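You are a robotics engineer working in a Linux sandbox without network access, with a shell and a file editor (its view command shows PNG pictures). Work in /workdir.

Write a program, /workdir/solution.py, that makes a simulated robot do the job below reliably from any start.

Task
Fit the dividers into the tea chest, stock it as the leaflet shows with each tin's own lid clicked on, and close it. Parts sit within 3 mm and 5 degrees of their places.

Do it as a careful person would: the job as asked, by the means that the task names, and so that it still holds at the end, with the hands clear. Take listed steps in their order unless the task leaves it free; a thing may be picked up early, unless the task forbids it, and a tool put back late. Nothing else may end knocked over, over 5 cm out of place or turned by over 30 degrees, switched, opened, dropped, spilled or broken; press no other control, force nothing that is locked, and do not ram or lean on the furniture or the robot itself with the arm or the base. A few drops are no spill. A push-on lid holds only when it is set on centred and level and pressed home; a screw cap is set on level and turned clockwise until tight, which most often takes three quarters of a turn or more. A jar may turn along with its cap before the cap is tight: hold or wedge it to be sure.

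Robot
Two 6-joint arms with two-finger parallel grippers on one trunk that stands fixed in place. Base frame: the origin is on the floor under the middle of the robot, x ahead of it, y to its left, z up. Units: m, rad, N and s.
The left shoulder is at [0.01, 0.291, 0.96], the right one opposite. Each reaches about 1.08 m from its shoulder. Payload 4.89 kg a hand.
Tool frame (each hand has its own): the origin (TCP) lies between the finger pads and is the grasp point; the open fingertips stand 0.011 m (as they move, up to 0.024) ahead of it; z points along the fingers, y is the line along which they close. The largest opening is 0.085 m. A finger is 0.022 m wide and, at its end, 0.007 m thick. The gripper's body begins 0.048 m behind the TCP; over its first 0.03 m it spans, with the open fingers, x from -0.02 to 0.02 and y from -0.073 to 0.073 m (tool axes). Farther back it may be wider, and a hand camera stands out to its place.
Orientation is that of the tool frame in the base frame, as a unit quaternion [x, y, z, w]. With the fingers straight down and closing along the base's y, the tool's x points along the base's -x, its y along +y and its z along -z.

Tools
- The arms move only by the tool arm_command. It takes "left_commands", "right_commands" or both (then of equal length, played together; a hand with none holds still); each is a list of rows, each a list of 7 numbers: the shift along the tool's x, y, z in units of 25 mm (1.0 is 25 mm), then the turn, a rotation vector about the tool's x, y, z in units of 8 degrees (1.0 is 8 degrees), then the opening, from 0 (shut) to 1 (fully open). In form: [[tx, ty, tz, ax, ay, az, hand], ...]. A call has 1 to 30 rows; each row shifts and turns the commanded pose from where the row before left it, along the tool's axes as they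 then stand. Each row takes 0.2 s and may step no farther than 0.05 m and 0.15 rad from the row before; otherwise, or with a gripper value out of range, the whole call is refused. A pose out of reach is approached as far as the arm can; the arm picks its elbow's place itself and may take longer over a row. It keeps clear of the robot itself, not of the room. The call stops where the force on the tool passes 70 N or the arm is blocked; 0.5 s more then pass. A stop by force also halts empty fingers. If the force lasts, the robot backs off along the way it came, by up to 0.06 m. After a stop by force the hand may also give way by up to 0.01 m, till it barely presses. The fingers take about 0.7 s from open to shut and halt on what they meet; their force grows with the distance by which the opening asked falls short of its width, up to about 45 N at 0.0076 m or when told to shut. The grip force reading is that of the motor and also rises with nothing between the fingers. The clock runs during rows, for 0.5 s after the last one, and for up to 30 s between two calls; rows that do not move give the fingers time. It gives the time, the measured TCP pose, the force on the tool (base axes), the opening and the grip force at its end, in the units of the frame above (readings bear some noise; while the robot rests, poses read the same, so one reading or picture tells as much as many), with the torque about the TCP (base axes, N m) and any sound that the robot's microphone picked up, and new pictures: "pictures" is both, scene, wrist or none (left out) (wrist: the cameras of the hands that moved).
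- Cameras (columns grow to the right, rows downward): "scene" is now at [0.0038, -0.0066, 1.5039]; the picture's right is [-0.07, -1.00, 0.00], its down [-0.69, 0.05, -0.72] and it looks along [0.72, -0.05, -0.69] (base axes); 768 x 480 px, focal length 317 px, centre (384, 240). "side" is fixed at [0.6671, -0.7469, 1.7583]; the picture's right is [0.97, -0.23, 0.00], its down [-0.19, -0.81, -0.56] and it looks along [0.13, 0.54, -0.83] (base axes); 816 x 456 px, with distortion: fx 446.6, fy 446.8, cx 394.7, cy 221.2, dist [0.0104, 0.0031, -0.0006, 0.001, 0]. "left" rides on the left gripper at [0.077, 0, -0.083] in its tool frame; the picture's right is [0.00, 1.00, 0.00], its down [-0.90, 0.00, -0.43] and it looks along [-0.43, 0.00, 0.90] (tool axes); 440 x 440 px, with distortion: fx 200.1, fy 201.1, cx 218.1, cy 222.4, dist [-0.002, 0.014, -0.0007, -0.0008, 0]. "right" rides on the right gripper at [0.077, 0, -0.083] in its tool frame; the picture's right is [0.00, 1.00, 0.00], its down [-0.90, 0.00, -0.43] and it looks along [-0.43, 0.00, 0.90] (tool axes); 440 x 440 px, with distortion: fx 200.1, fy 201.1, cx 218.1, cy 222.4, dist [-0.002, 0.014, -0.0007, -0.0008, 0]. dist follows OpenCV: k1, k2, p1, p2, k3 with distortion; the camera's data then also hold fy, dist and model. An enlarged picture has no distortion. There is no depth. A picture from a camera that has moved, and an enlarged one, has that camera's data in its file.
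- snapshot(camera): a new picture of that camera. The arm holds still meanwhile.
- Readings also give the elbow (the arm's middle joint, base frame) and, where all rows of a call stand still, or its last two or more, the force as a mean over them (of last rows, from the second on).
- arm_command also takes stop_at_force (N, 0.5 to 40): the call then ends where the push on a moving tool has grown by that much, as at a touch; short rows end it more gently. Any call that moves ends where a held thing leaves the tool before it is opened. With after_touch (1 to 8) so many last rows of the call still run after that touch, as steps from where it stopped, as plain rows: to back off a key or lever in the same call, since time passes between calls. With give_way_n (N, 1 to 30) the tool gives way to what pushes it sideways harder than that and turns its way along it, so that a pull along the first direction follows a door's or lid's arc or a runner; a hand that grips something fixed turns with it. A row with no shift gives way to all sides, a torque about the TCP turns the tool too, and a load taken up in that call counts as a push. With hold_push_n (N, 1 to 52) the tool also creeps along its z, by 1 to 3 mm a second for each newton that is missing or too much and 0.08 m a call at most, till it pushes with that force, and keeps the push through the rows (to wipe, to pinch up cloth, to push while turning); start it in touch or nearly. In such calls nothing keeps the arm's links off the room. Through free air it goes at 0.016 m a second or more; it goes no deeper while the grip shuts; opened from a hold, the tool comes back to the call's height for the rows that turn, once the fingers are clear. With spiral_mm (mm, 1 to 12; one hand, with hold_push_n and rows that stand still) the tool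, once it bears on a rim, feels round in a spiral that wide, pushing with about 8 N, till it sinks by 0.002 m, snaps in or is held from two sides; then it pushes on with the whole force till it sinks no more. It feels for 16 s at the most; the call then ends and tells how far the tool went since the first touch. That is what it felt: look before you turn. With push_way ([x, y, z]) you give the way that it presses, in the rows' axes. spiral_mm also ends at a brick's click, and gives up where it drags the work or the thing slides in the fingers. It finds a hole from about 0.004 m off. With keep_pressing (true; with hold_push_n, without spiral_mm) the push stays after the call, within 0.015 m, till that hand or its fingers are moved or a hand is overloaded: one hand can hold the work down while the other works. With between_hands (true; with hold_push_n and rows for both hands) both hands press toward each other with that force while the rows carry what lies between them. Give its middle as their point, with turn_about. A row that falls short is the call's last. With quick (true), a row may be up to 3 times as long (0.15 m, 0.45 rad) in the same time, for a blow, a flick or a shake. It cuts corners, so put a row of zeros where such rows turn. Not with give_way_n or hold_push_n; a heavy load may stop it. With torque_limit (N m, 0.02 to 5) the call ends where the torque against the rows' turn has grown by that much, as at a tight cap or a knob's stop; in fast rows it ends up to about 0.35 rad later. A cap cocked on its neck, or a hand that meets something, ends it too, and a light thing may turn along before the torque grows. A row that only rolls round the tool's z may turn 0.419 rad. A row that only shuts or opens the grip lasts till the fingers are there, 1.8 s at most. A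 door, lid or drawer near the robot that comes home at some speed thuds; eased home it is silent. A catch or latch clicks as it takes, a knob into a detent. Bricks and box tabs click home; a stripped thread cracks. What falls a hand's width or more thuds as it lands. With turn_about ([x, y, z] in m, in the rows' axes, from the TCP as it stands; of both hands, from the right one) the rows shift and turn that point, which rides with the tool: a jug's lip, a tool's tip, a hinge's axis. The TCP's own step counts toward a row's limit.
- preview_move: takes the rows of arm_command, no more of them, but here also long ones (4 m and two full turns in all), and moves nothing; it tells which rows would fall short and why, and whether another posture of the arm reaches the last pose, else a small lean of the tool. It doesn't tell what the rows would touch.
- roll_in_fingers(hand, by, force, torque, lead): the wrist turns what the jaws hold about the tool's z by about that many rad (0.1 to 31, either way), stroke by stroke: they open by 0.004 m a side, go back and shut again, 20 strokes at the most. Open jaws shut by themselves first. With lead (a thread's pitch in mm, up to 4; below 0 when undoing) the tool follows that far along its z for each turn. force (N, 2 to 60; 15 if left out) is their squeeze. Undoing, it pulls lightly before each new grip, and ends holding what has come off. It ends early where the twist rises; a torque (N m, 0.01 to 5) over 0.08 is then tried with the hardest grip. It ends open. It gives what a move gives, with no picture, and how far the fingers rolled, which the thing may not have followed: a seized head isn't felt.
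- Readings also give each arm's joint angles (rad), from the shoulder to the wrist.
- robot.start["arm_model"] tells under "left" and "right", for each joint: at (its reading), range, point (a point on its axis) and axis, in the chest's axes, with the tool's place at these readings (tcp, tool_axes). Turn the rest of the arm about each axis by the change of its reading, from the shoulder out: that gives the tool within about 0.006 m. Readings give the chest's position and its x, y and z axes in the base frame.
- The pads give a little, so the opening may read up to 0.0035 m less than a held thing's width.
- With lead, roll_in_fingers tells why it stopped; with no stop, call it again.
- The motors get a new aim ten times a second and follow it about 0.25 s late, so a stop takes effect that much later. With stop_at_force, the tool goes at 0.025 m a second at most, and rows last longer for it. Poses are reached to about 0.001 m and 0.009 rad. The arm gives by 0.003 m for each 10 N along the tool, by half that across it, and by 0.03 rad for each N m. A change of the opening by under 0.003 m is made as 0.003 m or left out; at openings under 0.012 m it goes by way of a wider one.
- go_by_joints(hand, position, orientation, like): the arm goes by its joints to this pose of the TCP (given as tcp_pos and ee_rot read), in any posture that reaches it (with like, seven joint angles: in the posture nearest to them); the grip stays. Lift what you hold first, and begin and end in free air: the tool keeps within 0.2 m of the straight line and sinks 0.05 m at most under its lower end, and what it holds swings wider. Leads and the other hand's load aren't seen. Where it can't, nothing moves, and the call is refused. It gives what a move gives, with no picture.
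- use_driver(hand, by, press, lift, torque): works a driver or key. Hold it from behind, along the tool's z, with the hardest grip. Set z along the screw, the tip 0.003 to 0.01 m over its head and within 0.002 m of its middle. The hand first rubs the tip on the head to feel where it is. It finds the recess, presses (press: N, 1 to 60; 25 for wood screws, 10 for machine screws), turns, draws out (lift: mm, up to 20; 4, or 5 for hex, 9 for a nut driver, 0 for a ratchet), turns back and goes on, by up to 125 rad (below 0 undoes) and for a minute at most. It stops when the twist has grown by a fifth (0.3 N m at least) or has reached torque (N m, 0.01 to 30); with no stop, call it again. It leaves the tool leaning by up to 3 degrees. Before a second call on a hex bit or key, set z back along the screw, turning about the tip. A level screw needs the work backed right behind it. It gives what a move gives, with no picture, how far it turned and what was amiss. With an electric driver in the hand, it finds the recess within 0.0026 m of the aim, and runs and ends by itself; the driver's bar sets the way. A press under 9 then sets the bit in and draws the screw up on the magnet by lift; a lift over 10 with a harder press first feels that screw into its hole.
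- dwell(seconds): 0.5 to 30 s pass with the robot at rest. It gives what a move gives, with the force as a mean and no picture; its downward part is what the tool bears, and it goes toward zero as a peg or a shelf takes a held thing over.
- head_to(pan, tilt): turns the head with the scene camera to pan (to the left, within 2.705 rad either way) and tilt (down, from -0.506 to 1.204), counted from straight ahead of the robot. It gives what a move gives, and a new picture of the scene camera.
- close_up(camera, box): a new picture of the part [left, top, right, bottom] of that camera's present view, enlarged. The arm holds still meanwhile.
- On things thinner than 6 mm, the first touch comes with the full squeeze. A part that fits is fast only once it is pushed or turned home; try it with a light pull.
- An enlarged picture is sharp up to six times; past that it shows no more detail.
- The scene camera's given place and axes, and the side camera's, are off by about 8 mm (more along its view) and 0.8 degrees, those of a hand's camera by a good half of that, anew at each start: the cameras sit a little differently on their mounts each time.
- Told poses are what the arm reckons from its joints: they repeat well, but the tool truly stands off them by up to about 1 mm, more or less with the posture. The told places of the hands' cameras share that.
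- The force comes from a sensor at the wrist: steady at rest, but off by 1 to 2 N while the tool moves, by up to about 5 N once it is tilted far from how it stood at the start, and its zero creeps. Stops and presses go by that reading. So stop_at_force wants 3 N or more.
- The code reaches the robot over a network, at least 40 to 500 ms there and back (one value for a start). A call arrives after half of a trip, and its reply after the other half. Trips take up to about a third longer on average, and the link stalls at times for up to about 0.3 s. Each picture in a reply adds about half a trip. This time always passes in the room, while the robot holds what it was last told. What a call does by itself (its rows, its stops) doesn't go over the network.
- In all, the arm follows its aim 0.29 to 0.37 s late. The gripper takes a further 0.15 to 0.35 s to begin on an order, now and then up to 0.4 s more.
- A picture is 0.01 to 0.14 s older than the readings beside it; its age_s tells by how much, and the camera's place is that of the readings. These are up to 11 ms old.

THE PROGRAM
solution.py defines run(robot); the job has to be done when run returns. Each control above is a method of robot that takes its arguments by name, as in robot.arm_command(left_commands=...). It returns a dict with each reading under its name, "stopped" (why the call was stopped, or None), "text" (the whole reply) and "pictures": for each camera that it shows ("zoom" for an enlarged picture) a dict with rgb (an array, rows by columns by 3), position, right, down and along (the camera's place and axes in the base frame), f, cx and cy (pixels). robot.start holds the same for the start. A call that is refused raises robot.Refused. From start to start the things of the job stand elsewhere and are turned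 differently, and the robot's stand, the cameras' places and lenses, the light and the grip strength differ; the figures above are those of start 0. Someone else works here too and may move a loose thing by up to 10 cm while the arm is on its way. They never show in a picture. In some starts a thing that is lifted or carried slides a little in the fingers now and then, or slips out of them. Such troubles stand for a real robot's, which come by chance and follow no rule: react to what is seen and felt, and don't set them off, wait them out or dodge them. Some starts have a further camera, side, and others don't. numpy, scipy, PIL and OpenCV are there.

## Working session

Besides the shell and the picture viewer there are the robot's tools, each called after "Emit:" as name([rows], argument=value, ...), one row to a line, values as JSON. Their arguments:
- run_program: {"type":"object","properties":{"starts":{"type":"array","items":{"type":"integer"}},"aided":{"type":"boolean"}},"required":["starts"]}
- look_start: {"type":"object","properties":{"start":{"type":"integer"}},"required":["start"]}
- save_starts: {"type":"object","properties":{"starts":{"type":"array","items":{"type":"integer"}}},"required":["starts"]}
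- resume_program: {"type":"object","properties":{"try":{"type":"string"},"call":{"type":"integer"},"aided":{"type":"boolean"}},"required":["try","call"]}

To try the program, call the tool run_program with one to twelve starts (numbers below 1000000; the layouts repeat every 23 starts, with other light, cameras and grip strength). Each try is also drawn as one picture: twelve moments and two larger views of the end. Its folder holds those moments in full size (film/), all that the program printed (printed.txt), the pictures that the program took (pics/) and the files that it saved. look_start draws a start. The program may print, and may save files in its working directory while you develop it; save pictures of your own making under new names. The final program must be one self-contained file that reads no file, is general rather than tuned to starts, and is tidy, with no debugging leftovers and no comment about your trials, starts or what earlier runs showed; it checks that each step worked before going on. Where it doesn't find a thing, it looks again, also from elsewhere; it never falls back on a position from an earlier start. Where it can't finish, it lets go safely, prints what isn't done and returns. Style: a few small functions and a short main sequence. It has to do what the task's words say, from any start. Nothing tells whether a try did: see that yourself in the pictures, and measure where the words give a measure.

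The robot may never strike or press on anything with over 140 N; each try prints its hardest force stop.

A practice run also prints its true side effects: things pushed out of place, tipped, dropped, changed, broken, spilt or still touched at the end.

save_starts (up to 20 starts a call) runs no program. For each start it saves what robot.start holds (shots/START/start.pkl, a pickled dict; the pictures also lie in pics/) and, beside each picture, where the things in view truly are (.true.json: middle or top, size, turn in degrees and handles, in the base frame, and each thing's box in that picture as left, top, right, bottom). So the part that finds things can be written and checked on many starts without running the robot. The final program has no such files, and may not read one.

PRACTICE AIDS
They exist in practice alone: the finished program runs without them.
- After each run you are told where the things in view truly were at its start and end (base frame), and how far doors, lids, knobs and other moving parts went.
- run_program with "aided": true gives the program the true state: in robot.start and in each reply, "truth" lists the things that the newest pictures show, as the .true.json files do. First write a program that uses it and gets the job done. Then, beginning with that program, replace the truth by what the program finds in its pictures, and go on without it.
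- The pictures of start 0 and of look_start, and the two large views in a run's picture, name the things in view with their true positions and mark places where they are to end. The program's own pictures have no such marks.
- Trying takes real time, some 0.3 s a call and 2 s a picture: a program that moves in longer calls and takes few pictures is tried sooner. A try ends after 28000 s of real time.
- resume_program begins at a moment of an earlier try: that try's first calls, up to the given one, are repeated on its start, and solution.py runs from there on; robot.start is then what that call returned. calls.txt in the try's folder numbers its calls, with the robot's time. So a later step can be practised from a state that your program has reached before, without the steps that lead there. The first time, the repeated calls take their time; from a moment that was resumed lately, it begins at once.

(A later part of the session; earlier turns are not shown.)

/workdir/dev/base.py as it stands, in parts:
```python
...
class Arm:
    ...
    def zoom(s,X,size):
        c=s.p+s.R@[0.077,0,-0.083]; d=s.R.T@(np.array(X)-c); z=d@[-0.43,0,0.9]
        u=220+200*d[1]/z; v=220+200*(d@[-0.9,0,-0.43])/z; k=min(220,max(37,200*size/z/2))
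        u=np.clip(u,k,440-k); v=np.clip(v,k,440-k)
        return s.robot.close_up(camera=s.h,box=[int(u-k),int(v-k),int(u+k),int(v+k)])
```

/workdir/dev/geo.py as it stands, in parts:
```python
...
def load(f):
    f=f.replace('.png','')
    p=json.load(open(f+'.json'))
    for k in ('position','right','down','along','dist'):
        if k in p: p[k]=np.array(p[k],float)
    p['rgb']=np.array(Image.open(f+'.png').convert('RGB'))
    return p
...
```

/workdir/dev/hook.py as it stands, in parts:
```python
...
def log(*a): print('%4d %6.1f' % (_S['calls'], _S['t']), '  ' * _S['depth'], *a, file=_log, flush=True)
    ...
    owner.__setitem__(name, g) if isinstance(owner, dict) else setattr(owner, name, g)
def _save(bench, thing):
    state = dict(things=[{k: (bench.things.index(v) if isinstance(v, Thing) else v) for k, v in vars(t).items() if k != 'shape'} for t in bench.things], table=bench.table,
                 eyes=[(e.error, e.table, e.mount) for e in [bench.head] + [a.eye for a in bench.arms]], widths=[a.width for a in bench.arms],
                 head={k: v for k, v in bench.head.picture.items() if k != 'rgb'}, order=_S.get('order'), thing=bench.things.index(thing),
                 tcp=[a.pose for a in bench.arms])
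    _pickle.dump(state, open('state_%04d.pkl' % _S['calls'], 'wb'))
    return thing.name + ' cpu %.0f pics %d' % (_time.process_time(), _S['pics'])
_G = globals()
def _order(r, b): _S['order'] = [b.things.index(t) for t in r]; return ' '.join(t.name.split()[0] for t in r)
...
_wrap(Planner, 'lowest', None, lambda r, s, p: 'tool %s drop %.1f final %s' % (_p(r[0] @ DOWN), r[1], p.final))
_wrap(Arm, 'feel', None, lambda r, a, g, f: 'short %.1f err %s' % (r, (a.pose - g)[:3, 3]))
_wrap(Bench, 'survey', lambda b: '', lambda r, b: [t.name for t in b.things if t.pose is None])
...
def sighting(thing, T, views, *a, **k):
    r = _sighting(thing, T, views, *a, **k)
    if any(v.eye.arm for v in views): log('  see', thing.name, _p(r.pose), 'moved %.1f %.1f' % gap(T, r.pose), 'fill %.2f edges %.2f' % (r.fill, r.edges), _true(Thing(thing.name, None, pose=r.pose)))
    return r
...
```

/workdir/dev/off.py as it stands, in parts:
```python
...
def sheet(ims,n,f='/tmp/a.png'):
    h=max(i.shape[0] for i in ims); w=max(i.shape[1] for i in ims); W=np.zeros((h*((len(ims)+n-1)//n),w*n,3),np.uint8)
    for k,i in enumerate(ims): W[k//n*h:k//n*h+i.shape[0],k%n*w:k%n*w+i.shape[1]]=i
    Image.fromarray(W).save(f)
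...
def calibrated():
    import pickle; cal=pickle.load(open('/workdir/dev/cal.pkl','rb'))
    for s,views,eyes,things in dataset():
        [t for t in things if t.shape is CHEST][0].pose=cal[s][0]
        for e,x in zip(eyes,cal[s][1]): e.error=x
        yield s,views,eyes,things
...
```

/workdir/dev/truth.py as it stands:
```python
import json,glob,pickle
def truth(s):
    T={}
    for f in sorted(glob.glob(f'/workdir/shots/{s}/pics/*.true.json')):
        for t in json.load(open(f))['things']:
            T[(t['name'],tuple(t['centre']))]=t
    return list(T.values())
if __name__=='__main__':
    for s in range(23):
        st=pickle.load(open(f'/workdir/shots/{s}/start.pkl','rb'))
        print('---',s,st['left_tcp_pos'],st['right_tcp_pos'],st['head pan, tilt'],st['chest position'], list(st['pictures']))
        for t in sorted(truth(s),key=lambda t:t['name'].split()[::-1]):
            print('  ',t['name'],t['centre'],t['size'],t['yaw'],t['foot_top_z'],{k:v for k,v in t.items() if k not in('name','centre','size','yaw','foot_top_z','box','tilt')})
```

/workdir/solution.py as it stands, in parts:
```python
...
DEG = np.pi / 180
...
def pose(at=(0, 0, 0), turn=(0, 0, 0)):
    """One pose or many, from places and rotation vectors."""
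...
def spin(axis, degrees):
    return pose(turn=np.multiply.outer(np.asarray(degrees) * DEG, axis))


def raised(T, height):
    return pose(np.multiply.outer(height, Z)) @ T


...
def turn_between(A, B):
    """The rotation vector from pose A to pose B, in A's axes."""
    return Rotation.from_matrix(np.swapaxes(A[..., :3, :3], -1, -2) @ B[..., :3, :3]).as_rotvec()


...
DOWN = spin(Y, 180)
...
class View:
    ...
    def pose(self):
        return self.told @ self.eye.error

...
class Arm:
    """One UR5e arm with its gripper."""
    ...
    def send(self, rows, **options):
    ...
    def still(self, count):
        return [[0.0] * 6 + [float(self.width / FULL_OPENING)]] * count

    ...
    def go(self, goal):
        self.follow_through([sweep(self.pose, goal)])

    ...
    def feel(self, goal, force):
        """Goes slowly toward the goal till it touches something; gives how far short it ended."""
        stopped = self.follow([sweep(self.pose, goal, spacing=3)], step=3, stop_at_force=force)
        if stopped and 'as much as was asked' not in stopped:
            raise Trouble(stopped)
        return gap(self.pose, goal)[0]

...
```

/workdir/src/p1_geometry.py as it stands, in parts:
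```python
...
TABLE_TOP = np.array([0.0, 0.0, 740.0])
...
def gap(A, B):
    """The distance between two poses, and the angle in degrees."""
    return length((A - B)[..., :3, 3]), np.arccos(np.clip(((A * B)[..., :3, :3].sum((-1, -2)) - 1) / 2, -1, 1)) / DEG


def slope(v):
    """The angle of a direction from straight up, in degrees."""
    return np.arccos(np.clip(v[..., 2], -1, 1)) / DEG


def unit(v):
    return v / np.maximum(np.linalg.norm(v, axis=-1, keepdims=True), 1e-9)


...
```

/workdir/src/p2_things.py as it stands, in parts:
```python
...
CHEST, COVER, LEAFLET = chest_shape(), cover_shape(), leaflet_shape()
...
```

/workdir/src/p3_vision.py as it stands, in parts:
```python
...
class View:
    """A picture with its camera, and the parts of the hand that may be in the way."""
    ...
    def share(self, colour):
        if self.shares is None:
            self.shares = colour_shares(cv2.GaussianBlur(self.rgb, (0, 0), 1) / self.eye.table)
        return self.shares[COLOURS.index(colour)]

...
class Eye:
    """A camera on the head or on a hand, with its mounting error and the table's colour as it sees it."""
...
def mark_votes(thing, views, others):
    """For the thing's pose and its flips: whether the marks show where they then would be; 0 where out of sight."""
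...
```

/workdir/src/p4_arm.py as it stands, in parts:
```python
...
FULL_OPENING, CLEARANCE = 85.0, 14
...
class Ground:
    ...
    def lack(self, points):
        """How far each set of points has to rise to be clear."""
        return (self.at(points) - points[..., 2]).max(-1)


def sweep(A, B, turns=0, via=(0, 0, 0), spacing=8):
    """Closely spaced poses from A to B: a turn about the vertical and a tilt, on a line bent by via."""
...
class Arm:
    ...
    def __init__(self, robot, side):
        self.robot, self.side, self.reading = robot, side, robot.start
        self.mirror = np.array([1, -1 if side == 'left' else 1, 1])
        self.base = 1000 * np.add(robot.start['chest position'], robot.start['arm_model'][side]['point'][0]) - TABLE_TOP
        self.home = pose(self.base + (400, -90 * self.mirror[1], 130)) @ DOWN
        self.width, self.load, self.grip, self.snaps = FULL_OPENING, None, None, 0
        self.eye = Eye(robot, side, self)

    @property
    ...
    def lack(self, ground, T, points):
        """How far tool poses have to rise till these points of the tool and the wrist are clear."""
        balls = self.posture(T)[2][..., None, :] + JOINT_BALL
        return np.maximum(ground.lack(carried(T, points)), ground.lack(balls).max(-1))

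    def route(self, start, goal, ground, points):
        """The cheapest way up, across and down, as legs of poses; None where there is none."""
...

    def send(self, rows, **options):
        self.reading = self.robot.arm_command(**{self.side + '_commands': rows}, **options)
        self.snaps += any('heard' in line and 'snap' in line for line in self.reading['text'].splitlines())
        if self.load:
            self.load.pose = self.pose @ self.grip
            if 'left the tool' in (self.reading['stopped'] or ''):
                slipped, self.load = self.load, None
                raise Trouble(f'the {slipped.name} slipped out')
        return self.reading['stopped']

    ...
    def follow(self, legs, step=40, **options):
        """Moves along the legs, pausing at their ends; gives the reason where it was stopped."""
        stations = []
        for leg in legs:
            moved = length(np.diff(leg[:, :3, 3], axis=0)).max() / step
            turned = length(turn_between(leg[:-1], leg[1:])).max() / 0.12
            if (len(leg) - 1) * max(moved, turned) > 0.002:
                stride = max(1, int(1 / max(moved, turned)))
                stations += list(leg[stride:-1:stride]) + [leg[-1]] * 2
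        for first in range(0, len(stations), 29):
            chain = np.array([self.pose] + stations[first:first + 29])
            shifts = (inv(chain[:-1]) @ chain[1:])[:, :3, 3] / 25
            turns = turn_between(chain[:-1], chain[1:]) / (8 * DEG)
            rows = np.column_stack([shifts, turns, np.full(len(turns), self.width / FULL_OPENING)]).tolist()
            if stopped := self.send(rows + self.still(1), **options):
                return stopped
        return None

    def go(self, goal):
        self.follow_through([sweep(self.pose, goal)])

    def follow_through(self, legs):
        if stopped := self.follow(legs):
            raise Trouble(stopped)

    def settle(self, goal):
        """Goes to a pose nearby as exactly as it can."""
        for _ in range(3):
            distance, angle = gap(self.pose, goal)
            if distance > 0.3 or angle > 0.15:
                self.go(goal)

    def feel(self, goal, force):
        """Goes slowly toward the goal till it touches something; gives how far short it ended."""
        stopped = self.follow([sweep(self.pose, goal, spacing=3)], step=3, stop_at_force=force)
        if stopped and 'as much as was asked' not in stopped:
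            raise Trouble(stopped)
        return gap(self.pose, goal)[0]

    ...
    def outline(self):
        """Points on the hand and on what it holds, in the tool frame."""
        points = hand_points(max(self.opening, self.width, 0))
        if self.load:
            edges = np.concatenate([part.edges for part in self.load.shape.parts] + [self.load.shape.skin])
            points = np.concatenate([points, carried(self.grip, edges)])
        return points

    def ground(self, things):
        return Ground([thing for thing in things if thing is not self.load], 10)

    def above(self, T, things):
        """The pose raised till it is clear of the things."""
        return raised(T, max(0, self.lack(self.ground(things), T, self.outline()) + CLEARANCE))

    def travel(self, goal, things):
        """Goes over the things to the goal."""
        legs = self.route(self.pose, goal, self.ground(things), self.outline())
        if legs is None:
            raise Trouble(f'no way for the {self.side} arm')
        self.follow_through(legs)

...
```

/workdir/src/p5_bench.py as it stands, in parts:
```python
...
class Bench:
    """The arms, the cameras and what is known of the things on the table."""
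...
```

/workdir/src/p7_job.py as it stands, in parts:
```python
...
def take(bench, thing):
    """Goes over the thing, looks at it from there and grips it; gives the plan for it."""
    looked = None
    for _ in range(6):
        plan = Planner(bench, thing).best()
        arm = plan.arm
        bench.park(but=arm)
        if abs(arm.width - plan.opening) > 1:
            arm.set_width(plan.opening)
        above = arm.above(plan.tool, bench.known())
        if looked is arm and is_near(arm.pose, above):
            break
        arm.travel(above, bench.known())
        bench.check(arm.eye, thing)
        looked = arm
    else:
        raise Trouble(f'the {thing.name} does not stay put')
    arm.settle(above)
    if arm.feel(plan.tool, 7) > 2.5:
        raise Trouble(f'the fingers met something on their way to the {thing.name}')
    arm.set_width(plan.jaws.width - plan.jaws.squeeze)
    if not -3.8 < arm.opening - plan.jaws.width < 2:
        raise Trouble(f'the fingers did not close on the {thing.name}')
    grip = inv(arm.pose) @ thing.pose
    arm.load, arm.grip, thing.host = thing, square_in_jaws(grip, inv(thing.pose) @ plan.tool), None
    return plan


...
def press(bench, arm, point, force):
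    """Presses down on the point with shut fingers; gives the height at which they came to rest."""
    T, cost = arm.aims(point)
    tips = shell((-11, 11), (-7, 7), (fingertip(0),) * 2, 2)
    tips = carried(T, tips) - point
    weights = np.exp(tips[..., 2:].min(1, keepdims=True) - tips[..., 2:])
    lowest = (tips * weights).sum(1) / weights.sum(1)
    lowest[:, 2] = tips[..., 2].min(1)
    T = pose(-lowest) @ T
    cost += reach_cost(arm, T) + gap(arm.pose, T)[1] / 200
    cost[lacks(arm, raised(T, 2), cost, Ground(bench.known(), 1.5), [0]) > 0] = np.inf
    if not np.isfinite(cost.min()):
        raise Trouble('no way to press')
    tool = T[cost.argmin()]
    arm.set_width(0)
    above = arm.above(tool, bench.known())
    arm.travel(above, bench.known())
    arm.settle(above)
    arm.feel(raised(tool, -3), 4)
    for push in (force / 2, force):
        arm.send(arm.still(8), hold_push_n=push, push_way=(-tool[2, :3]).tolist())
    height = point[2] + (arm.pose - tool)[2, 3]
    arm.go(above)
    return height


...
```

```bash
cd /workdir; cut -c1-190 runs/014_start26/log.txt | head -50
```

```text
   4    7.4  survey 
   5    7.4  survey -> ['tea chest lid']
  24   66.6  solve_mounts -> [741.2 222.4 37.0 yaw 82.0 tilt 0.0] worst 1.0 n 9
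  24   66.6  mark_votes -> [0.0, -0.03]
  26   75.9  mark_votes -> [0.0, -0.23]
  28   83.2  mark_votes -> [0.0, -0.23]
  30   90.4  mark_votes -> [0.0, -0.41]
  30   90.4  survey 
  32   94.2  survey -> ['tea chest lid']
  33   94.2  lay_out -> long short short short blue green red yellow blue green red yellow orange teal white purple tea
  33   94.2  fit long divider cpu 20 pics 17
  33   94.2    take long divider[776.0 536.7 28.0 yaw -90.6 tilt 0.0]
  33   94.2      best -> left cost 1.7 tilt 0 open 20 final True
  36  109.1        see rack [724.7 536.6 0.0 yaw -90.5 tilt 0.0] moved 0.8 0.1 fill 0.52 edges 0.86 
  36  109.1        see rack [724.7 536.6 0.0 yaw -90.5 tilt 0.0] moved 4.4 0.1 fill 0.52 edges 0.85 
  36  109.1        see rack [724.7 536.6 0.0 yaw -90.5 tilt 0.0] moved 4.4 0.0 fill 0.52 edges 0.85 
  36  109.1        see long divider [775.8 537.1 28.0 yaw -90.6 tilt 0.0] moved 1.0 0.0 fill 0.98 edges 0.96 TRUE [775. 537.  28.] yaw -90.0 tilt 0
  36  109.1      best -> left cost 1.3 tilt 0 open 20 final True
  40  119.5      feel -> short 0.9 err [-0.1  0.3  0.8]
  41  121.9    take -> opening 4.0 force 34.5 grip [-28.7 0.0 22.7 yaw -0.0 tilt 180.0]
  41  121.9    set_down long divider
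  41  121.9      lowest -> tool [737.2 194.0 52.7 yaw 82.0 tilt 0.0] drop 0.0 final True
  43  126.3        see tea chest [741.3 221.8 37.0 yaw 82.1 tilt 0.0] moved 0.6 0.1 fill 0.97 edges 0.71 TRUE [741. 222.  37.] yaw 82.0 tilt 0
  44  126.3        see long divider [740.0 221.8 112.3 yaw -98.2 tilt 3.5] moved 3.0 3.5 fill 0.77 edges 0.63 TRUE [740. 222. 110.] yaw -98.0 tilt 1
  44  126.3      grip change [ 0.8 -0.  -2.9] turn -3.5
  44  126.3      lowest -> tool [737.7 195.5 51.5 yaw 82.1 tilt 3.5] drop 0.0 final True
  48  139.1      STOP stopped in row 29 (left hand): the force on the tool changed by as much as was asked; the comma [-0.9, -0.2, 0.5] [-0.1, -0.5, -0.2]
  48  139.1      feel -> short 3.9 err [0.1 0.1 3.9]
  50  143.0    set_down -> [741.6 222.4 30.5 yaw -97.9 tilt 1.1]
  51  143.0      see tea chest [741.6 222.4 37.0 yaw 82.0 tilt 0.0] moved 0.6 0.1 fill 0.72 edges 0.70 TRUE [741. 223.  37.] yaw 82.0 tilt 0
  52  143.0      see long divider [742.5 224.5 30.0 yaw -98.0 tilt 0.0] moved 2.2 0.0 fill 0.97 edges 0.98 TRUE [742. 223.  30.] yaw -98.0 tilt 0
  52  143.0    offset -> 2.2 mm 0.0 deg; in chest [2.1 -0.6 -7.0 yaw -180.0 tilt 0.0] TRUE [742. 223.  30.] yaw -98.0 tilt 0
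  52  143.0  fit short divider 1 cpu 22 pics 22
  52  143.0    take short divider 1[741.7 536.4 28.0 yaw -90.5 tilt 0.0]
  52  143.0      best -> left cost 1.5 tilt 0 open 20 final True
  55  150.7        see rack [725.2 536.6 0.0 yaw -90.6 tilt 0.0] moved 0.5 0.0 fill 0.75 edges 0.83 
  55  150.7        see rack [690.9 503.8 0.0 yaw 89.5 tilt 0.0] moved 1.9 0.0 fill 0.68 edges 0.82 
  55  150.7        see rack [690.8 492.0 0.0 yaw 89.5 tilt 0.0] moved 10.5 0.0 fill 0.75 edges 0.80 
  55  150.7        see short divider 1 [742.3 536.4 28.0 yaw -90.6 tilt 0.0] moved 0.1 0.1 fill 0.98 edges 0.79 TRUE [741. 537.  28.] yaw -90.0 tilt 0
  55  150.7      best -> left cost 1.5 tilt 0 open 20 final True
  59  160.5      feel -> short 1.2 err [-0.2 -1.1  0.1]
  60  162.9    take -> opening 4.0 force 34.8 grip [-30.1 0.0 22.0 yaw -0.0 tilt 180.0]
  60  162.9    set_down short divider 1
  60  162.9      lowest -> tool [703.7 169.2 52.0 yaw -8.0 tilt 0.0] drop 0.0 final True
  62  168.5        see tea chest [741.7 222.5 37.0 yaw 82.0 tilt 0.0] moved 0.2 0.0 fill 0.66 edges 0.57 TRUE [741. 223.  37.] yaw 82.0 tilt 0
  63  168.5        see short divider 1 [732.7 165.1 115.4 yaw 172.1 tilt 2.1] moved 4.8 1.8 fill 0.67 edges 0.96 TRUE [733. 166. 111.] yaw 172.0 tilt 0
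  63  168.5      grip change [ 0.6 -0.  -4.8] turn -1.8
  63  168.5      lowest -> tool [705.0 169.1 48.2 yaw -8.0 tilt 1.8] drop 0.0 final True
  67  176.5      STOP stopped in row 6 (left hand): the force on the tool changed by as much as was asked; the comman [-0.6, 0.2, 0.0] [-0.1, 0.4, -0.2]
  67  176.5      feel -> short 72.3 err [ 0.6 -0.3 72.2]
```

```bash
cd /workdir; ls -l --time-style=full-iso runs/014_start24/pics | awk '{print $7,$9}' | grep png | sed -n '1p;5p;10p;20p;30p;40p;$p'; ls -l --time-style=full-iso runs/014_start24 solution.py| awk '{print $7,$9}'; cat dev/mont.py; ls runs/014_start26/pics/*.png | xargs -n1 basename | tr '\n' ' '; python3 - <<'E'
from PIL import Image
import numpy as np
fs=['036','043','044','051','052','055','062','063']
import glob
W=Image.new('RGB',(440*4,880))
for k,n in enumerate(fs):
    f=glob.glob(f'/workdir/runs/014_start26/pics/{n}_*.png')
    if f: W.paste(Image.open(f[0]).point(lambda v:min(255,v*1.4)),(k%4*440,k//4*440))
W.save('/tmp/a.png')
E
```

```text
00:00:00.000000000 000_left.png
00:00:00.000000000 004_scene.png
00:00:00.000000000 013_zoom.png
00:00:00.000000000 043_zoom.png
00:00:00.000000000 095_zoom.png
00:00:00.000000000 120_zoom.png
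00:00:00.000000000 206_zoom.png
23:40:29.651895739 solution.py
 
 
 
00:00:00.000000000 calls.txt
23:50:52.033063251 film
00:00:00.000000000 film.png
23:50:27.805062093 log.txt
23:50:22.829061855 pics
23:50:27.805062093 printed.txt
23:42:08.854007931 solution.py
23:43:52.167218710 state_0033.pkl
23:44:11.880867635 state_0042.pkl
23:45:15.783036107 state_0068.pkl
23:45:59.607137200 state_0082.pkl
23:46:37.724963259 state_0095.pkl
23:47:44.665054294 state_0118.pkl
23:48:23.176051454 state_0129.pkl
23:49:27.160501768 state_0151.pkl
23:50:02.763120680 state_0162.pkl
import sys
from PIL import Image
out=sys.argv[1]; n=int(sys.argv[2]); sc=float(sys.argv[3]); fs=sys.argv[4:]
ims=[Image.open(f).convert('RGB') for f in fs]
ims=[i.resize((int(i.width*sc),int(i.height*sc)),Image.LANCZOS) if sc!=1 else i for i in ims]
w=max(i.width for i in ims);h=max(i.height for i in ims)
W=Image.new('RGB',(w*n,h*((len(ims)+n-1)//n)))
for k,i in enumerate(ims): W.paste(i,((k%n)*w,(k//n)*h))
W.save(out)
000_left.png 000_right.png 000_scene.png 000_side.png 004_scene.png 005_zoom.png 006_zoom.png 007_zoom.png 011_zoom.png 013_zoom.png 016_zoom.png 019_zoom.png 024_zoom.png 027_zoom.png 029_zoom.png 032_zoom.png 037_zoom.png 040_zoom.png 043_zoom.png 045_zoom.png 046_zoom.png 051_zoom.png 060_zoom.png 061_zoom.png 070_zoom.png 071_zoom.png 075_zoom.png 084_zoom.png 085_zoom.png 095_zoom.png 098_zoom.png 101_zoom.png 104_zoom.png 106_zoom.png 109_zoom.png 112_zoom.png 115_zoom.png 117_zoom.png 119_zoom.png 123_zoom.png 126_zoom.png 128_zoom.png 131_zoom.png 134_zoom.png 137_zoom.png 139_zoom.png 141_zoom.png 
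```

View /tmp/a.png

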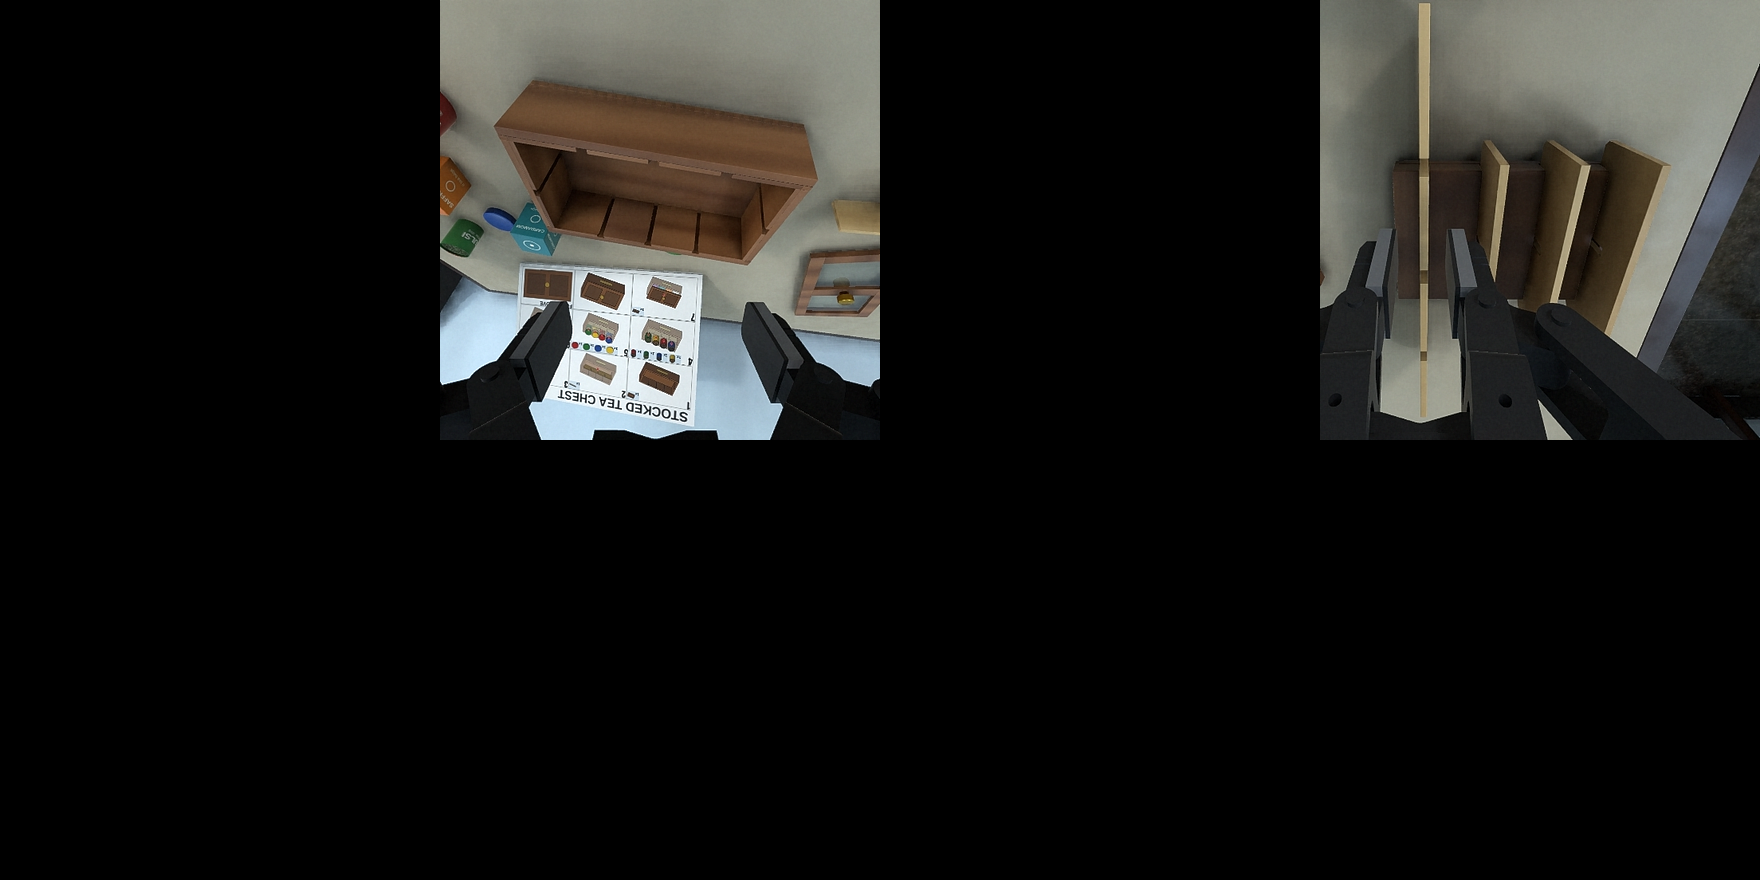

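```bash
cd /workdir; sed -n '1,70p' runs/014_start26/calls.txt | awk '{printf "%s:%s:%s ", $1,$2,substr($4,1,3)}'; echo; ls -l --time-style=full-iso runs/014_start26 | awk '{print $7,$9}'; cat runs/014_start26/pics/060_zoom.json; ls runs/014_start26/pics | grep -v -E 'png|[a-z]\.json' | head; ls runs/014_start26/pics | tail -4
```

```text
1:2.3:arm 2:5.9:arm 3:7.4:hea 4:8.0:clo 5:8.7:clo 6:14.5:clo 7:20.4:arm 8:20.8:clo 9:25.3:arm 10:25.7:clo 11:30.1:arm 12:30.4:clo 13:34.2:arm 14:34.5:clo 15:39.8:arm 16:46.2:arm 17:46.6:clo 18:51.2:arm 19:51.6:clo 20:55.9:arm 21:56.2:clo 22:61.0:arm 23:61.5:clo 24:66.6:arm 25:75.9:arm 26:76.5:clo 27:83.2:arm 28:83.7:clo 29:90.4:arm 30:90.8:clo 31:94.2:arm 32:94.6:clo 33:101.5:clo 34:104.9:arm 35:109.1:arm 36:109.7:clo 37:112.2:arm 38:113.9:arm 39:115.5:arm 40:119.5:arm 41:121.9:arm 42:126.3:arm 43:126.7:clo 44:127.3:clo 45:129.2:arm 46:130.7:arm 47:132.3:arm 48:139.1:arm 49:141.2:arm 50:143.0:arm 51:143.4:clo 52:144.0:clo 53:146.9:arm 54:150.7:arm 55:151.0:clo 56:153.3:arm 57:154.9:arm 58:156.5:arm 59:160.5:arm 60:162.9:arm 61:168.5:arm 62:168.9:clo 63:169.6:clo 64:171.3:arm 65:172.9:arm 66:174.5:arm 67:176.5:arm 68:182.2:arm 69:184.4:arm 70:186.2:arm 
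 
00:00:00.000000000 calls.txt
23:47:46.733054393 film
00:00:00.000000000 film.png
23:47:20.937053160 log.txt
23:47:20.343088945 pics
23:47:20.937053160 printed.txt
23:42:08.546973964 solution.py
23:43:54.191047725 state_0033.pkl
23:44:40.908879740 state_0052.pkl
23:45:14.258725515 state_0067.pkl
{"position": [0.7262, 0.1182, 0.9553], "right": [-0.9895, 0.1441, 0.0075], "down": [0.1333, 0.8928, 0.4305], "along": [0.0553, 0.427, -0.9026], "f": 272.3, "cx": 228.2, "cy": 248.4, "age_s": 0.03}139_zoom.json
139_zoom.png
141_zoom.json
141_zoom.png
```

```bash
cd /workdir; python3 - <<'E'
from PIL import Image
import glob
fs=['051','060','061','070','071','075','084','085']
W=Image.new('RGB',(440*4,880))
for k,n in enumerate(fs):
    f=glob.glob(f'/workdir/runs/014_start26/pics/{n}_*.png')
    if f: W.paste(Image.open(f[0]).point(lambda v:min(255,v*1.4)),(k%4*440,k//4*440))
W.save('/tmp/a.png')
E
```

```text
(no output)
```

View /tmp/a.png

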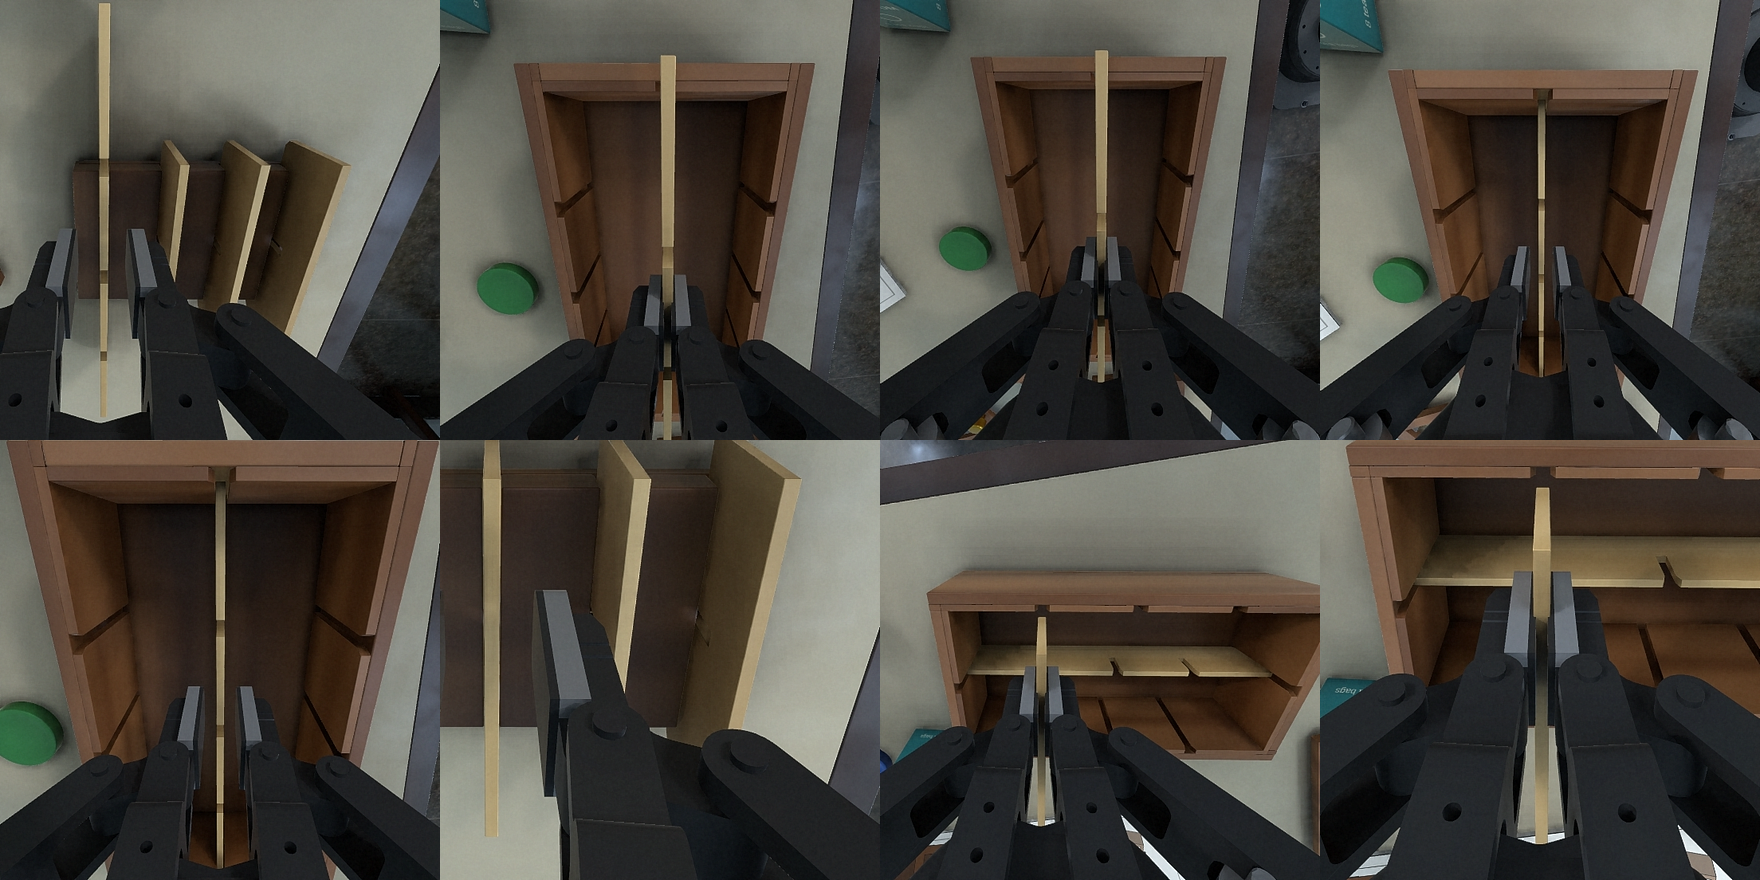

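```bash
cd /workdir; cat src/p[1-6]*.py > solution.py; cat >> solution.py <<'E'
np.set_printoptions(precision=2, suppress=True)
def run(robot):
    f=open('log.txt','w')
    a=Arm(robot,'left')
    def rep(n,g): print(n,a.reading['t'],(a.pose-g)[:3,3],turn_between(g,a.pose)/DEG,file=f,flush=True)
    for at,yaw in (((740,220,130),82),((870,100,130),-8),((700,500,130),-90)):
        g=pose(at)@spin(Z,yaw)@DOWN
        a.go(g); rep('far',g)
        a.send(a.still(3)); rep('still',g)
        for i in range(3): a.go(g); rep('corr',g)
        a.send(a.still(3)); rep('still',g)
        for dz in (-15,-30,-70):
            a.feel(raised(g,dz),6); rep('feel',raised(g,dz))
        a.send(a.still(3)); rep('still',raised(g,-70))
        a.go(g); rep('up',g)
        a.go(raised(g,-70)); rep('down',raised(g,-70))
        a.go(g); rep('up',g)
    print(a.reading['text'],file=f)
E
```

```text
(no output)
```

Emit:
run_program(starts=[26])

```text
start 26: the program ran to its end; ended at 85 s after 39 calls; force stops 0; side effects: none; picture: runs/015_start26/film.png
truly, at the start (base frame, m): tea chest middle [0.741, 0.222, 0.777], turned 82.0 degrees; long divider middle [0.775, 0.537, 0.768], turned -90.0 degrees; short divider middle [0.673, 0.538, 0.768], turned -90.0 degrees; short divider middle [0.707, 0.537, 0.768], turned -90.0 degrees; short divider middle [0.741, 0.537, 0.768], turned -90.0 degrees; red tea tin middle [0.678, -0.019, 0.768], turned 33.0 degrees; green tea tin middle [0.9, -0.154, 0.768], turned -1.0 degrees; blue tea tin middle [0.659, -0.3, 0.768], turned 145.0 degrees; yellow tea tin middle [0.797, -0.213, 0.768], turned 102.0 degrees; teal tea bag carton middle [0.85, 0.027, 0.77], turned 169.0 degrees; white tea bag carton middle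 [0.609, -0.119, 0.77], turned 100.0 degrees; purple tea bag carton middle [0.819, -0.339, 0.77], turned 55.0 degrees; orange tea bag carton middle [0.767, -0.087, 0.77], turned 82.0 degrees; tea chest lid middle [0.983, 0.546, 0.757], turned 17.0 degrees; red tin lid middle [0.992, -0.265, 0.745], turned 76.0 degrees; green tin lid middle [0.891, 0.241, 0.745], turned 17.0 degrees
truly, at the end (base frame, m): tea chest middle [0.74, 0.223, 0.777], turned 82.0 degrees; long divider middle [0.775, 0.537, 0.768], turned -90.0 degrees; short divider middle [0.673, 0.538, 0.768], turned -90.0 degrees; short divider middle [0.707, 0.537, 0.768], turned -90.0 degrees; short divider middle [0.741, 0.537, 0.768], turned -90.0 degrees; red tea tin middle [0.678, -0.019, 0.768], turned 33.0 degrees; green tea tin middle [0.9, -0.154, 0.768], turned -1.0 degrees; blue tea tin middle [0.659, -0.3, 0.768], turned 145.0 degrees; yellow tea tin middle [0.797, -0.213, 0.768], turned 102.0 degrees; teal tea bag carton middle [0.85, 0.027, 0.77], turned 169.0 degrees; white tea bag carton middle [0.609, -0.119, 0.77], turned 100.0 degrees; purple tea bag carton middle [0.819, -0.339, 0.77], turned 55.0 degrees; orange tea bag carton middle [0.767, -0.087, 0.77], turned 82.0 degrees; tea chest lid middle [0.983, 0.546, 0.757], turned 17.0 degrees; red tin lid middle [0.992, -0.265, 0.745], turned 76.0 degrees; green tin lid middle [0.891, 0.241, 0.745], turned 17.0 degrees
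```

```bash
cd /workdir; cat runs/015*/log.txt | cut -c1-160
```

```text
far 3.6 [-0.5  0.5  0.4] [0.01 0.16 0.03]
still 5.2 [-0.6  0.5  0.4] [0.1  0.24 0.03]
corr 6.9 [ 0.4 -0.4  0.3] [-0.1  -0.24  0.03]
corr 8.4 [ 0.4  0.6 -0.6] [0.1  0.24 0.03]
corr 10.0 [-0.5 -0.5  0.6] [-0.1  -0.24  0.03]
still 11.6 [-0.5 -0.5  0.6] [-0.1  -0.24  0.03]
feel 14.2 [ 0.1  0.4 -0.2] [0.1  0.24 0.03]
feel 16.6 [ 0.2  0.1 -0.5] [-0.1  -0.24  0.03]
feel 20.5 [ 0.5 -0.3  2.9] [0.01 0.16 0.03]
still 22.1 [ 0.6 -0.5  3.7] [0.01 0.16 0.03]
up 23.9 [ 0.   0.6 -0.4] [0.1  0.24 0.03]
down 25.7 [-0.1  0.1  1.5] [ 0.05 -0.41  0.03]
up 27.5 [-0.4 -0.2 -1.6] [-0.08  0.09  0.03]
far 31.7 [0.8 0.5 0. ] [-0.1   0.24 -0.2 ]
still 33.3 [0.7 0.5 0. ] [-0.1   0.24 -0.2 ]
corr 34.9 [ 0.1 -0.4  0.2] [ 0.2  -0.36  0.15]
corr 36.5 [ 0.2 -0.4  0. ] [-0.2   0.36  0.14]
corr 38.1 [0.1 0.8 0.1] [ 0.2  -0.36 -0.43]
still 39.7 [0.  0.8 0. ] [ 0.2  -0.36 -0.43]
feel 42.2 [ 0.1 -0.5 -0.1] [-0.1   0.24  0.15]
feel 44.6 [0.3 0.6 0. ] [-0.1   0.24  0.15]
feel 48.6 [0.7 0.6 4.5] [ 0.66 -0.39  0.38]
still 50.3 [0.6 0.5 4.5] [ 0.66 -0.39  0.26]
up 52.0 [ 0.2 -0.2 -0.4] [-0.01 -0.11 -0.32]
down 53.9 [ 0.4 -0.1  4.1] [ 0.22 -0.13  0.26]
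up 55.7 [-0.3 -0.2 -3.6] [-0.34  0.14  0.15]
far 59.9 [-1.2 -0.3  1. ] [ 0.08  0.08 -0.4 ]
still 61.5 [-1.1 -0.4  1.1] [ 0.08  0.08 -0.4 ]
corr 63.1 [-0.1 -0.2  0. ] [ 0.16 -0.    0.08]
corr 64.7 [-0.1 -0.2  0. ] [ 0.16 -0.    0.08]
corr 66.4 [-0.3  0.8  0.1] [-0.41  0.08  0.16]
still 67.9 [-0.3  0.8  0.1] [-0.41  0.08  0.16]
feel 70.5 [ 0.1 -0.1  0.2] [ 0.16 -0.    0.08]
feel 73.1 [ 0.2 -0.3  0. ] [ 0.16  0.   -0.4 ]
feel 77.3 [ 0.6 -0.3 -0.5] [0.   0.   0.08]
still 78.9 [ 0.7 -0.3 -0.5] [0.   0.   0.08]
up 80.7 [-1.   0.  -0.3] [-0.16  0.    0.16]
down 82.6 [-0.4  0.5 -0.2] [-0.32 -0.    0.16]
up 84.4 [ 0.8 -0.4  0.6] [ 0.24 -0.08  0.08]
t: 84.4
left_tcp_pos: [0.7008, 0.4996, 0.8706]
left_ee_rot: [0.708, 0.707, -0.002, -0.001]
left_wrist_force: [-0.2, 0.2, -0.1]
left_mean force: [-0.64, -0.02, 0.01]
left_wrist_torque: [-0.04, -0.03, -0.03]
left_opening: 0.0851
left_grip_force: 0.1
left_joint angles: [-0.333, 0.51, 0.0, 1.653, 2.157, 1.571, -1.906]
left_elbow: [0.2579, 0.4811, 1.3309]
right_tcp_pos: [0.5522, -0.0956, 1.0922]
right_ee_rot: [0.001, 1.0, 0.001, 0.0]
right_wrist_force: [-0.1, -0.1, -0.2]
right_mean force: [-0.11, -0.08, 0.07]
right_wrist_torque: [0.02, -0.03, 0.0]
right_opening: 0.0851
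right_grip_force: 0.0
right_joint angles: [0.353, 0.199, 0.0, 1.48, 1.681, 1.569, 0.354]
right_elbow: [0.1359, -0.384, 1.3769]
left joints allow a turn about the tool's z of: [1.047, -4.887]
chest position: [0.0001, -0.0, 0.96]
chest axes: [[1.0, 0.0, 0.0], [0.0, 1.0, 0.0], [0.0, 0.0, 1.0]]
head pan, tilt: [0.127, 0.792]
```

```bash
cd /workdir; python3 - <<'E'
p='/workdir/src/p4_arm.py'; s=open(p).read()
s=s.replace("        self.eye = Eye(robot, side, self)\n","        self.aim, self.eye = self.pose, Eye(robot, side, self)\n")
s=s.replace('''    def send(self, rows, **options):
        self.reading = self.robot.arm_command(**{self.side + '_commands': rows}, **options)
''','''    def send(self, rows, **options):
        self.reading = self.robot.arm_command(**{self.side + '_commands': rows}, **options)
        distance, angle = gap(self.pose, self.aim)
        if self.reading['stopped'] or 'hold_push_n' in options or distance > 1.6 or angle > 0.8:
            self.aim = self.pose
''')
s=s.replace("chain = np.array([self.pose] + stations[first:first + 29])","chain = np.array([self.aim] + stations[first:first + 29])")
s=s.replace("            if stopped := self.send(rows + self.still(1), **options):","            self.aim = chain[-1]\n            if stopped := self.send(rows + self.still(1), **options):")
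s=s.replace("self.follow_through([sweep(self.pose, goal)])","self.follow_through([sweep(self.aim, goal)])")
a=s.index("    def settle("); b=s.index("    def feel(")
s=s[:a]+s[b:]
s=s.replace("self.follow([sweep(self.pose, goal, spacing=3)], step=3, stop_at_force=force)","self.follow([sweep(self.aim, goal, spacing=3)], step=3, stop_at_force=force)")
s=s.replace("legs = self.route(self.pose, goal,","legs = self.route(self.aim, goal,")
s=s.replace('''        """The pose raised till it is clear of the things."""
        return raised(T, max(0, self.lack(self.ground(things), T, self.outline()) + CLEARANCE))
''','''        """The pose drawn upward, in the plane between the jaws, till it is clear of the things."""
        way = unit(Z - T[2, 1] * T[:3, 1])
        poses = pose(np.outer(np.arange(0, 240, 3), way)) @ T
        clear = self.lack(self.ground(things), poses, self.outline()) <= -CLEARANCE
        return poses[clear.argmax() if clear.any() else -1]
''')
open(p,'w').write(s)
p='/workdir/src/p7_job.py'; s=open(p).read()
s=s.replace("arm.settle(above)\n    arm.feel(raised(tool, -3), 4)","arm.feel(raised(tool, -3), 4)").replace("arm.settle(","arm.go(")
open(p,'w').write(s)
p='/workdir/dev/hook.py'; s=open(p).read()
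a=s.index("def _save("); b=s.index("_G = globals()")
s=s[:a]+'''def _state(bench):
    return dict(things=[{k: (bench.things.index(v) if isinstance(v, Thing) else v) for k, v in vars(t).items() if k != 'shape'} for t in bench.things], table=bench.table,
                 eyes=[(e.error, e.table, e.mount) for e in [bench.head] + [a.eye for a in bench.arms]], widths=[a.width for a in bench.arms],
                 order=_S.get('order'), arms=[({k: v for k, v in a.reading.items() if k.startswith(a.side)}, a.load and bench.things.index(a.load), a.grip) for a in bench.arms])
def _save(bench, thing):
    _pickle.dump({**_state(bench), 'thing': bench.things.index(thing)}, open('state_%04d.pkl' % _S['calls'], 'wb'))
    return thing.name + ' cpu %.0f pics %d' % (_time.process_time(), _S['pics'])
_views = open('views.pkl', 'wb'); _look = Bench.look
def _looked(b, eye, points):
    v = _look(b, eye, points); v.n = _S['n'] = _S.get('n', -1) + 1
    _pickle.dump({**_state(b), 'eye': eye.name, 'truth': _S['truth'].get('all'), 'call': _S['calls']}, _views); _views.flush()
    return v
Bench.look = _looked
'''+s[b:]
s=s.replace("log('  see', thing.name,","log('  see', [v.n for v in views], thing.name,")
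s=s.replace("'short %.1f err %s' % (r, (a.pose - g)[:3, 3])","'short %.1f err %s %.2f' % (r, (a.pose - g)[:3, 3], gap(a.pose, g)[1])")
open(p,'w').write(s)
E
cat >> dev/off.py <<'E'
import pickle
class _R: pass
class Run:
    """Offline access to the views of a dev run: Run('016_start24').view(n) / .bench(n)"""
    def __init__(s,name):
        s.dir=glob.glob(f'/workdir/runs/{name}*')[0]; s.files=sorted(glob.glob(s.dir+'/pics/*zoom.png'),key=lambda f:int(f.split('/')[-1].split('_')[0])); s.states=[]
        with open(s.dir+'/views.pkl','rb') as f:
            try:
                while True: s.states.append(pickle.load(f))
            except EOFError: pass
        s.files=s.files[len(s.files)-len(s.states):]
    def bench(s,n):
        st=s.states[n]; r=_R(); r.start=pickle.load(open('/workdir/shots/0/start.pkl','rb')); b=Bench(r); b.table=st['table']
        for t,d in zip(b.things,st['things']):
            vars(t).update(d); t.host=None if d['host'] is None else b.things[d['host']]
        for e,v in zip([b.head]+[a.eye for a in b.arms],st['eyes']): e.error,e.table,e.mount=v
        for a,w,(rd,ld,g) in zip(b.arms,st['widths'],st['arms']):
            a.width,a.reading,a.grip=w,rd,g; a.aim=a.pose; a.load=None if ld is None else b.things[ld]
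        return b
    def view(s,n):
        b=s.bench(n); eye={'scene':b.head,'left':b.arms[0].eye,'right':b.arms[1].eye}[s.states[n]['eye']]
        v=View(load(s.files[n]),eye,[a.hand for a in b.arms if eye.arm in(None,a)]); v.n=n; return v
    def truth(s,n,name): return [(1000*np.array(t['centre'])-TABLE_TOP,t.get('yaw'),t.get('tilt')) for t in s.states[n]['truth'] or [] if t['name']==name.rstrip(' 123')]
def named(b,name): return [t for t in b.things if t.name.startswith(name)][0]
def ps(T): return '[%.1f %.1f %.1f yaw %.1f tilt %.1f]' % (*T[:3, 3], np.arctan2(T[1, 0], T[0, 0]) / DEG, slope(T[:3, 2]))
E
cat > /tmp/t.py <<'E'
exec(open('/workdir/dev/off.py').read())
ims=[]
for s,views,eyes,truths in calibrated():
    ch=[x for x in truths if x.shape is CHEST][0]; oth=[t for t in truths if t is not ch]
    print(s,round(np.arctan2(ch.pose[1,0],ch.pose[0,0])/DEG),[mark_votes(ch,[v],oth).round(2).tolist() for v in views[4:] if abs(mark_votes(ch,[v],oth)).max()>0.01])
    if s in(24,26):
        ims.append(np.clip(views[4].rgb*1.4,0,255).astype(np.uint8)); ims.append(np.uint8(255*np.stack([views[4].share(c) for c in('wood','table','dark')],-1)))
    if s==26:
        ims.append(np.clip(views[0].rgb*1.4,0,255).astype(np.uint8)); ims.append(np.uint8(255*np.stack([views[0].share(c) for c in('wood','table','dark')],-1)))
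sheet(ims,2)
E
python3 /tmp/t.py
```

```text
24 78 [[0.0, -0.42], [0.0, -0.16]]
25 139 [[0.0, -0.1]]
26 82 [[0.0, -0.34]]
27 -98 [[0.62, 0.0]]
28 -91 [[0.59, 0.0]]
29 147 [[0.0, -0.18], [0.0, -0.05]]
30 10 []
31 -93 [[0.6, 0.0]]
32 -91 [[0.66, 0.0]]
33 -104 [[0.6, 0.0]]
34 -152 [[0.16, 0.0]]
46 -10 []
```

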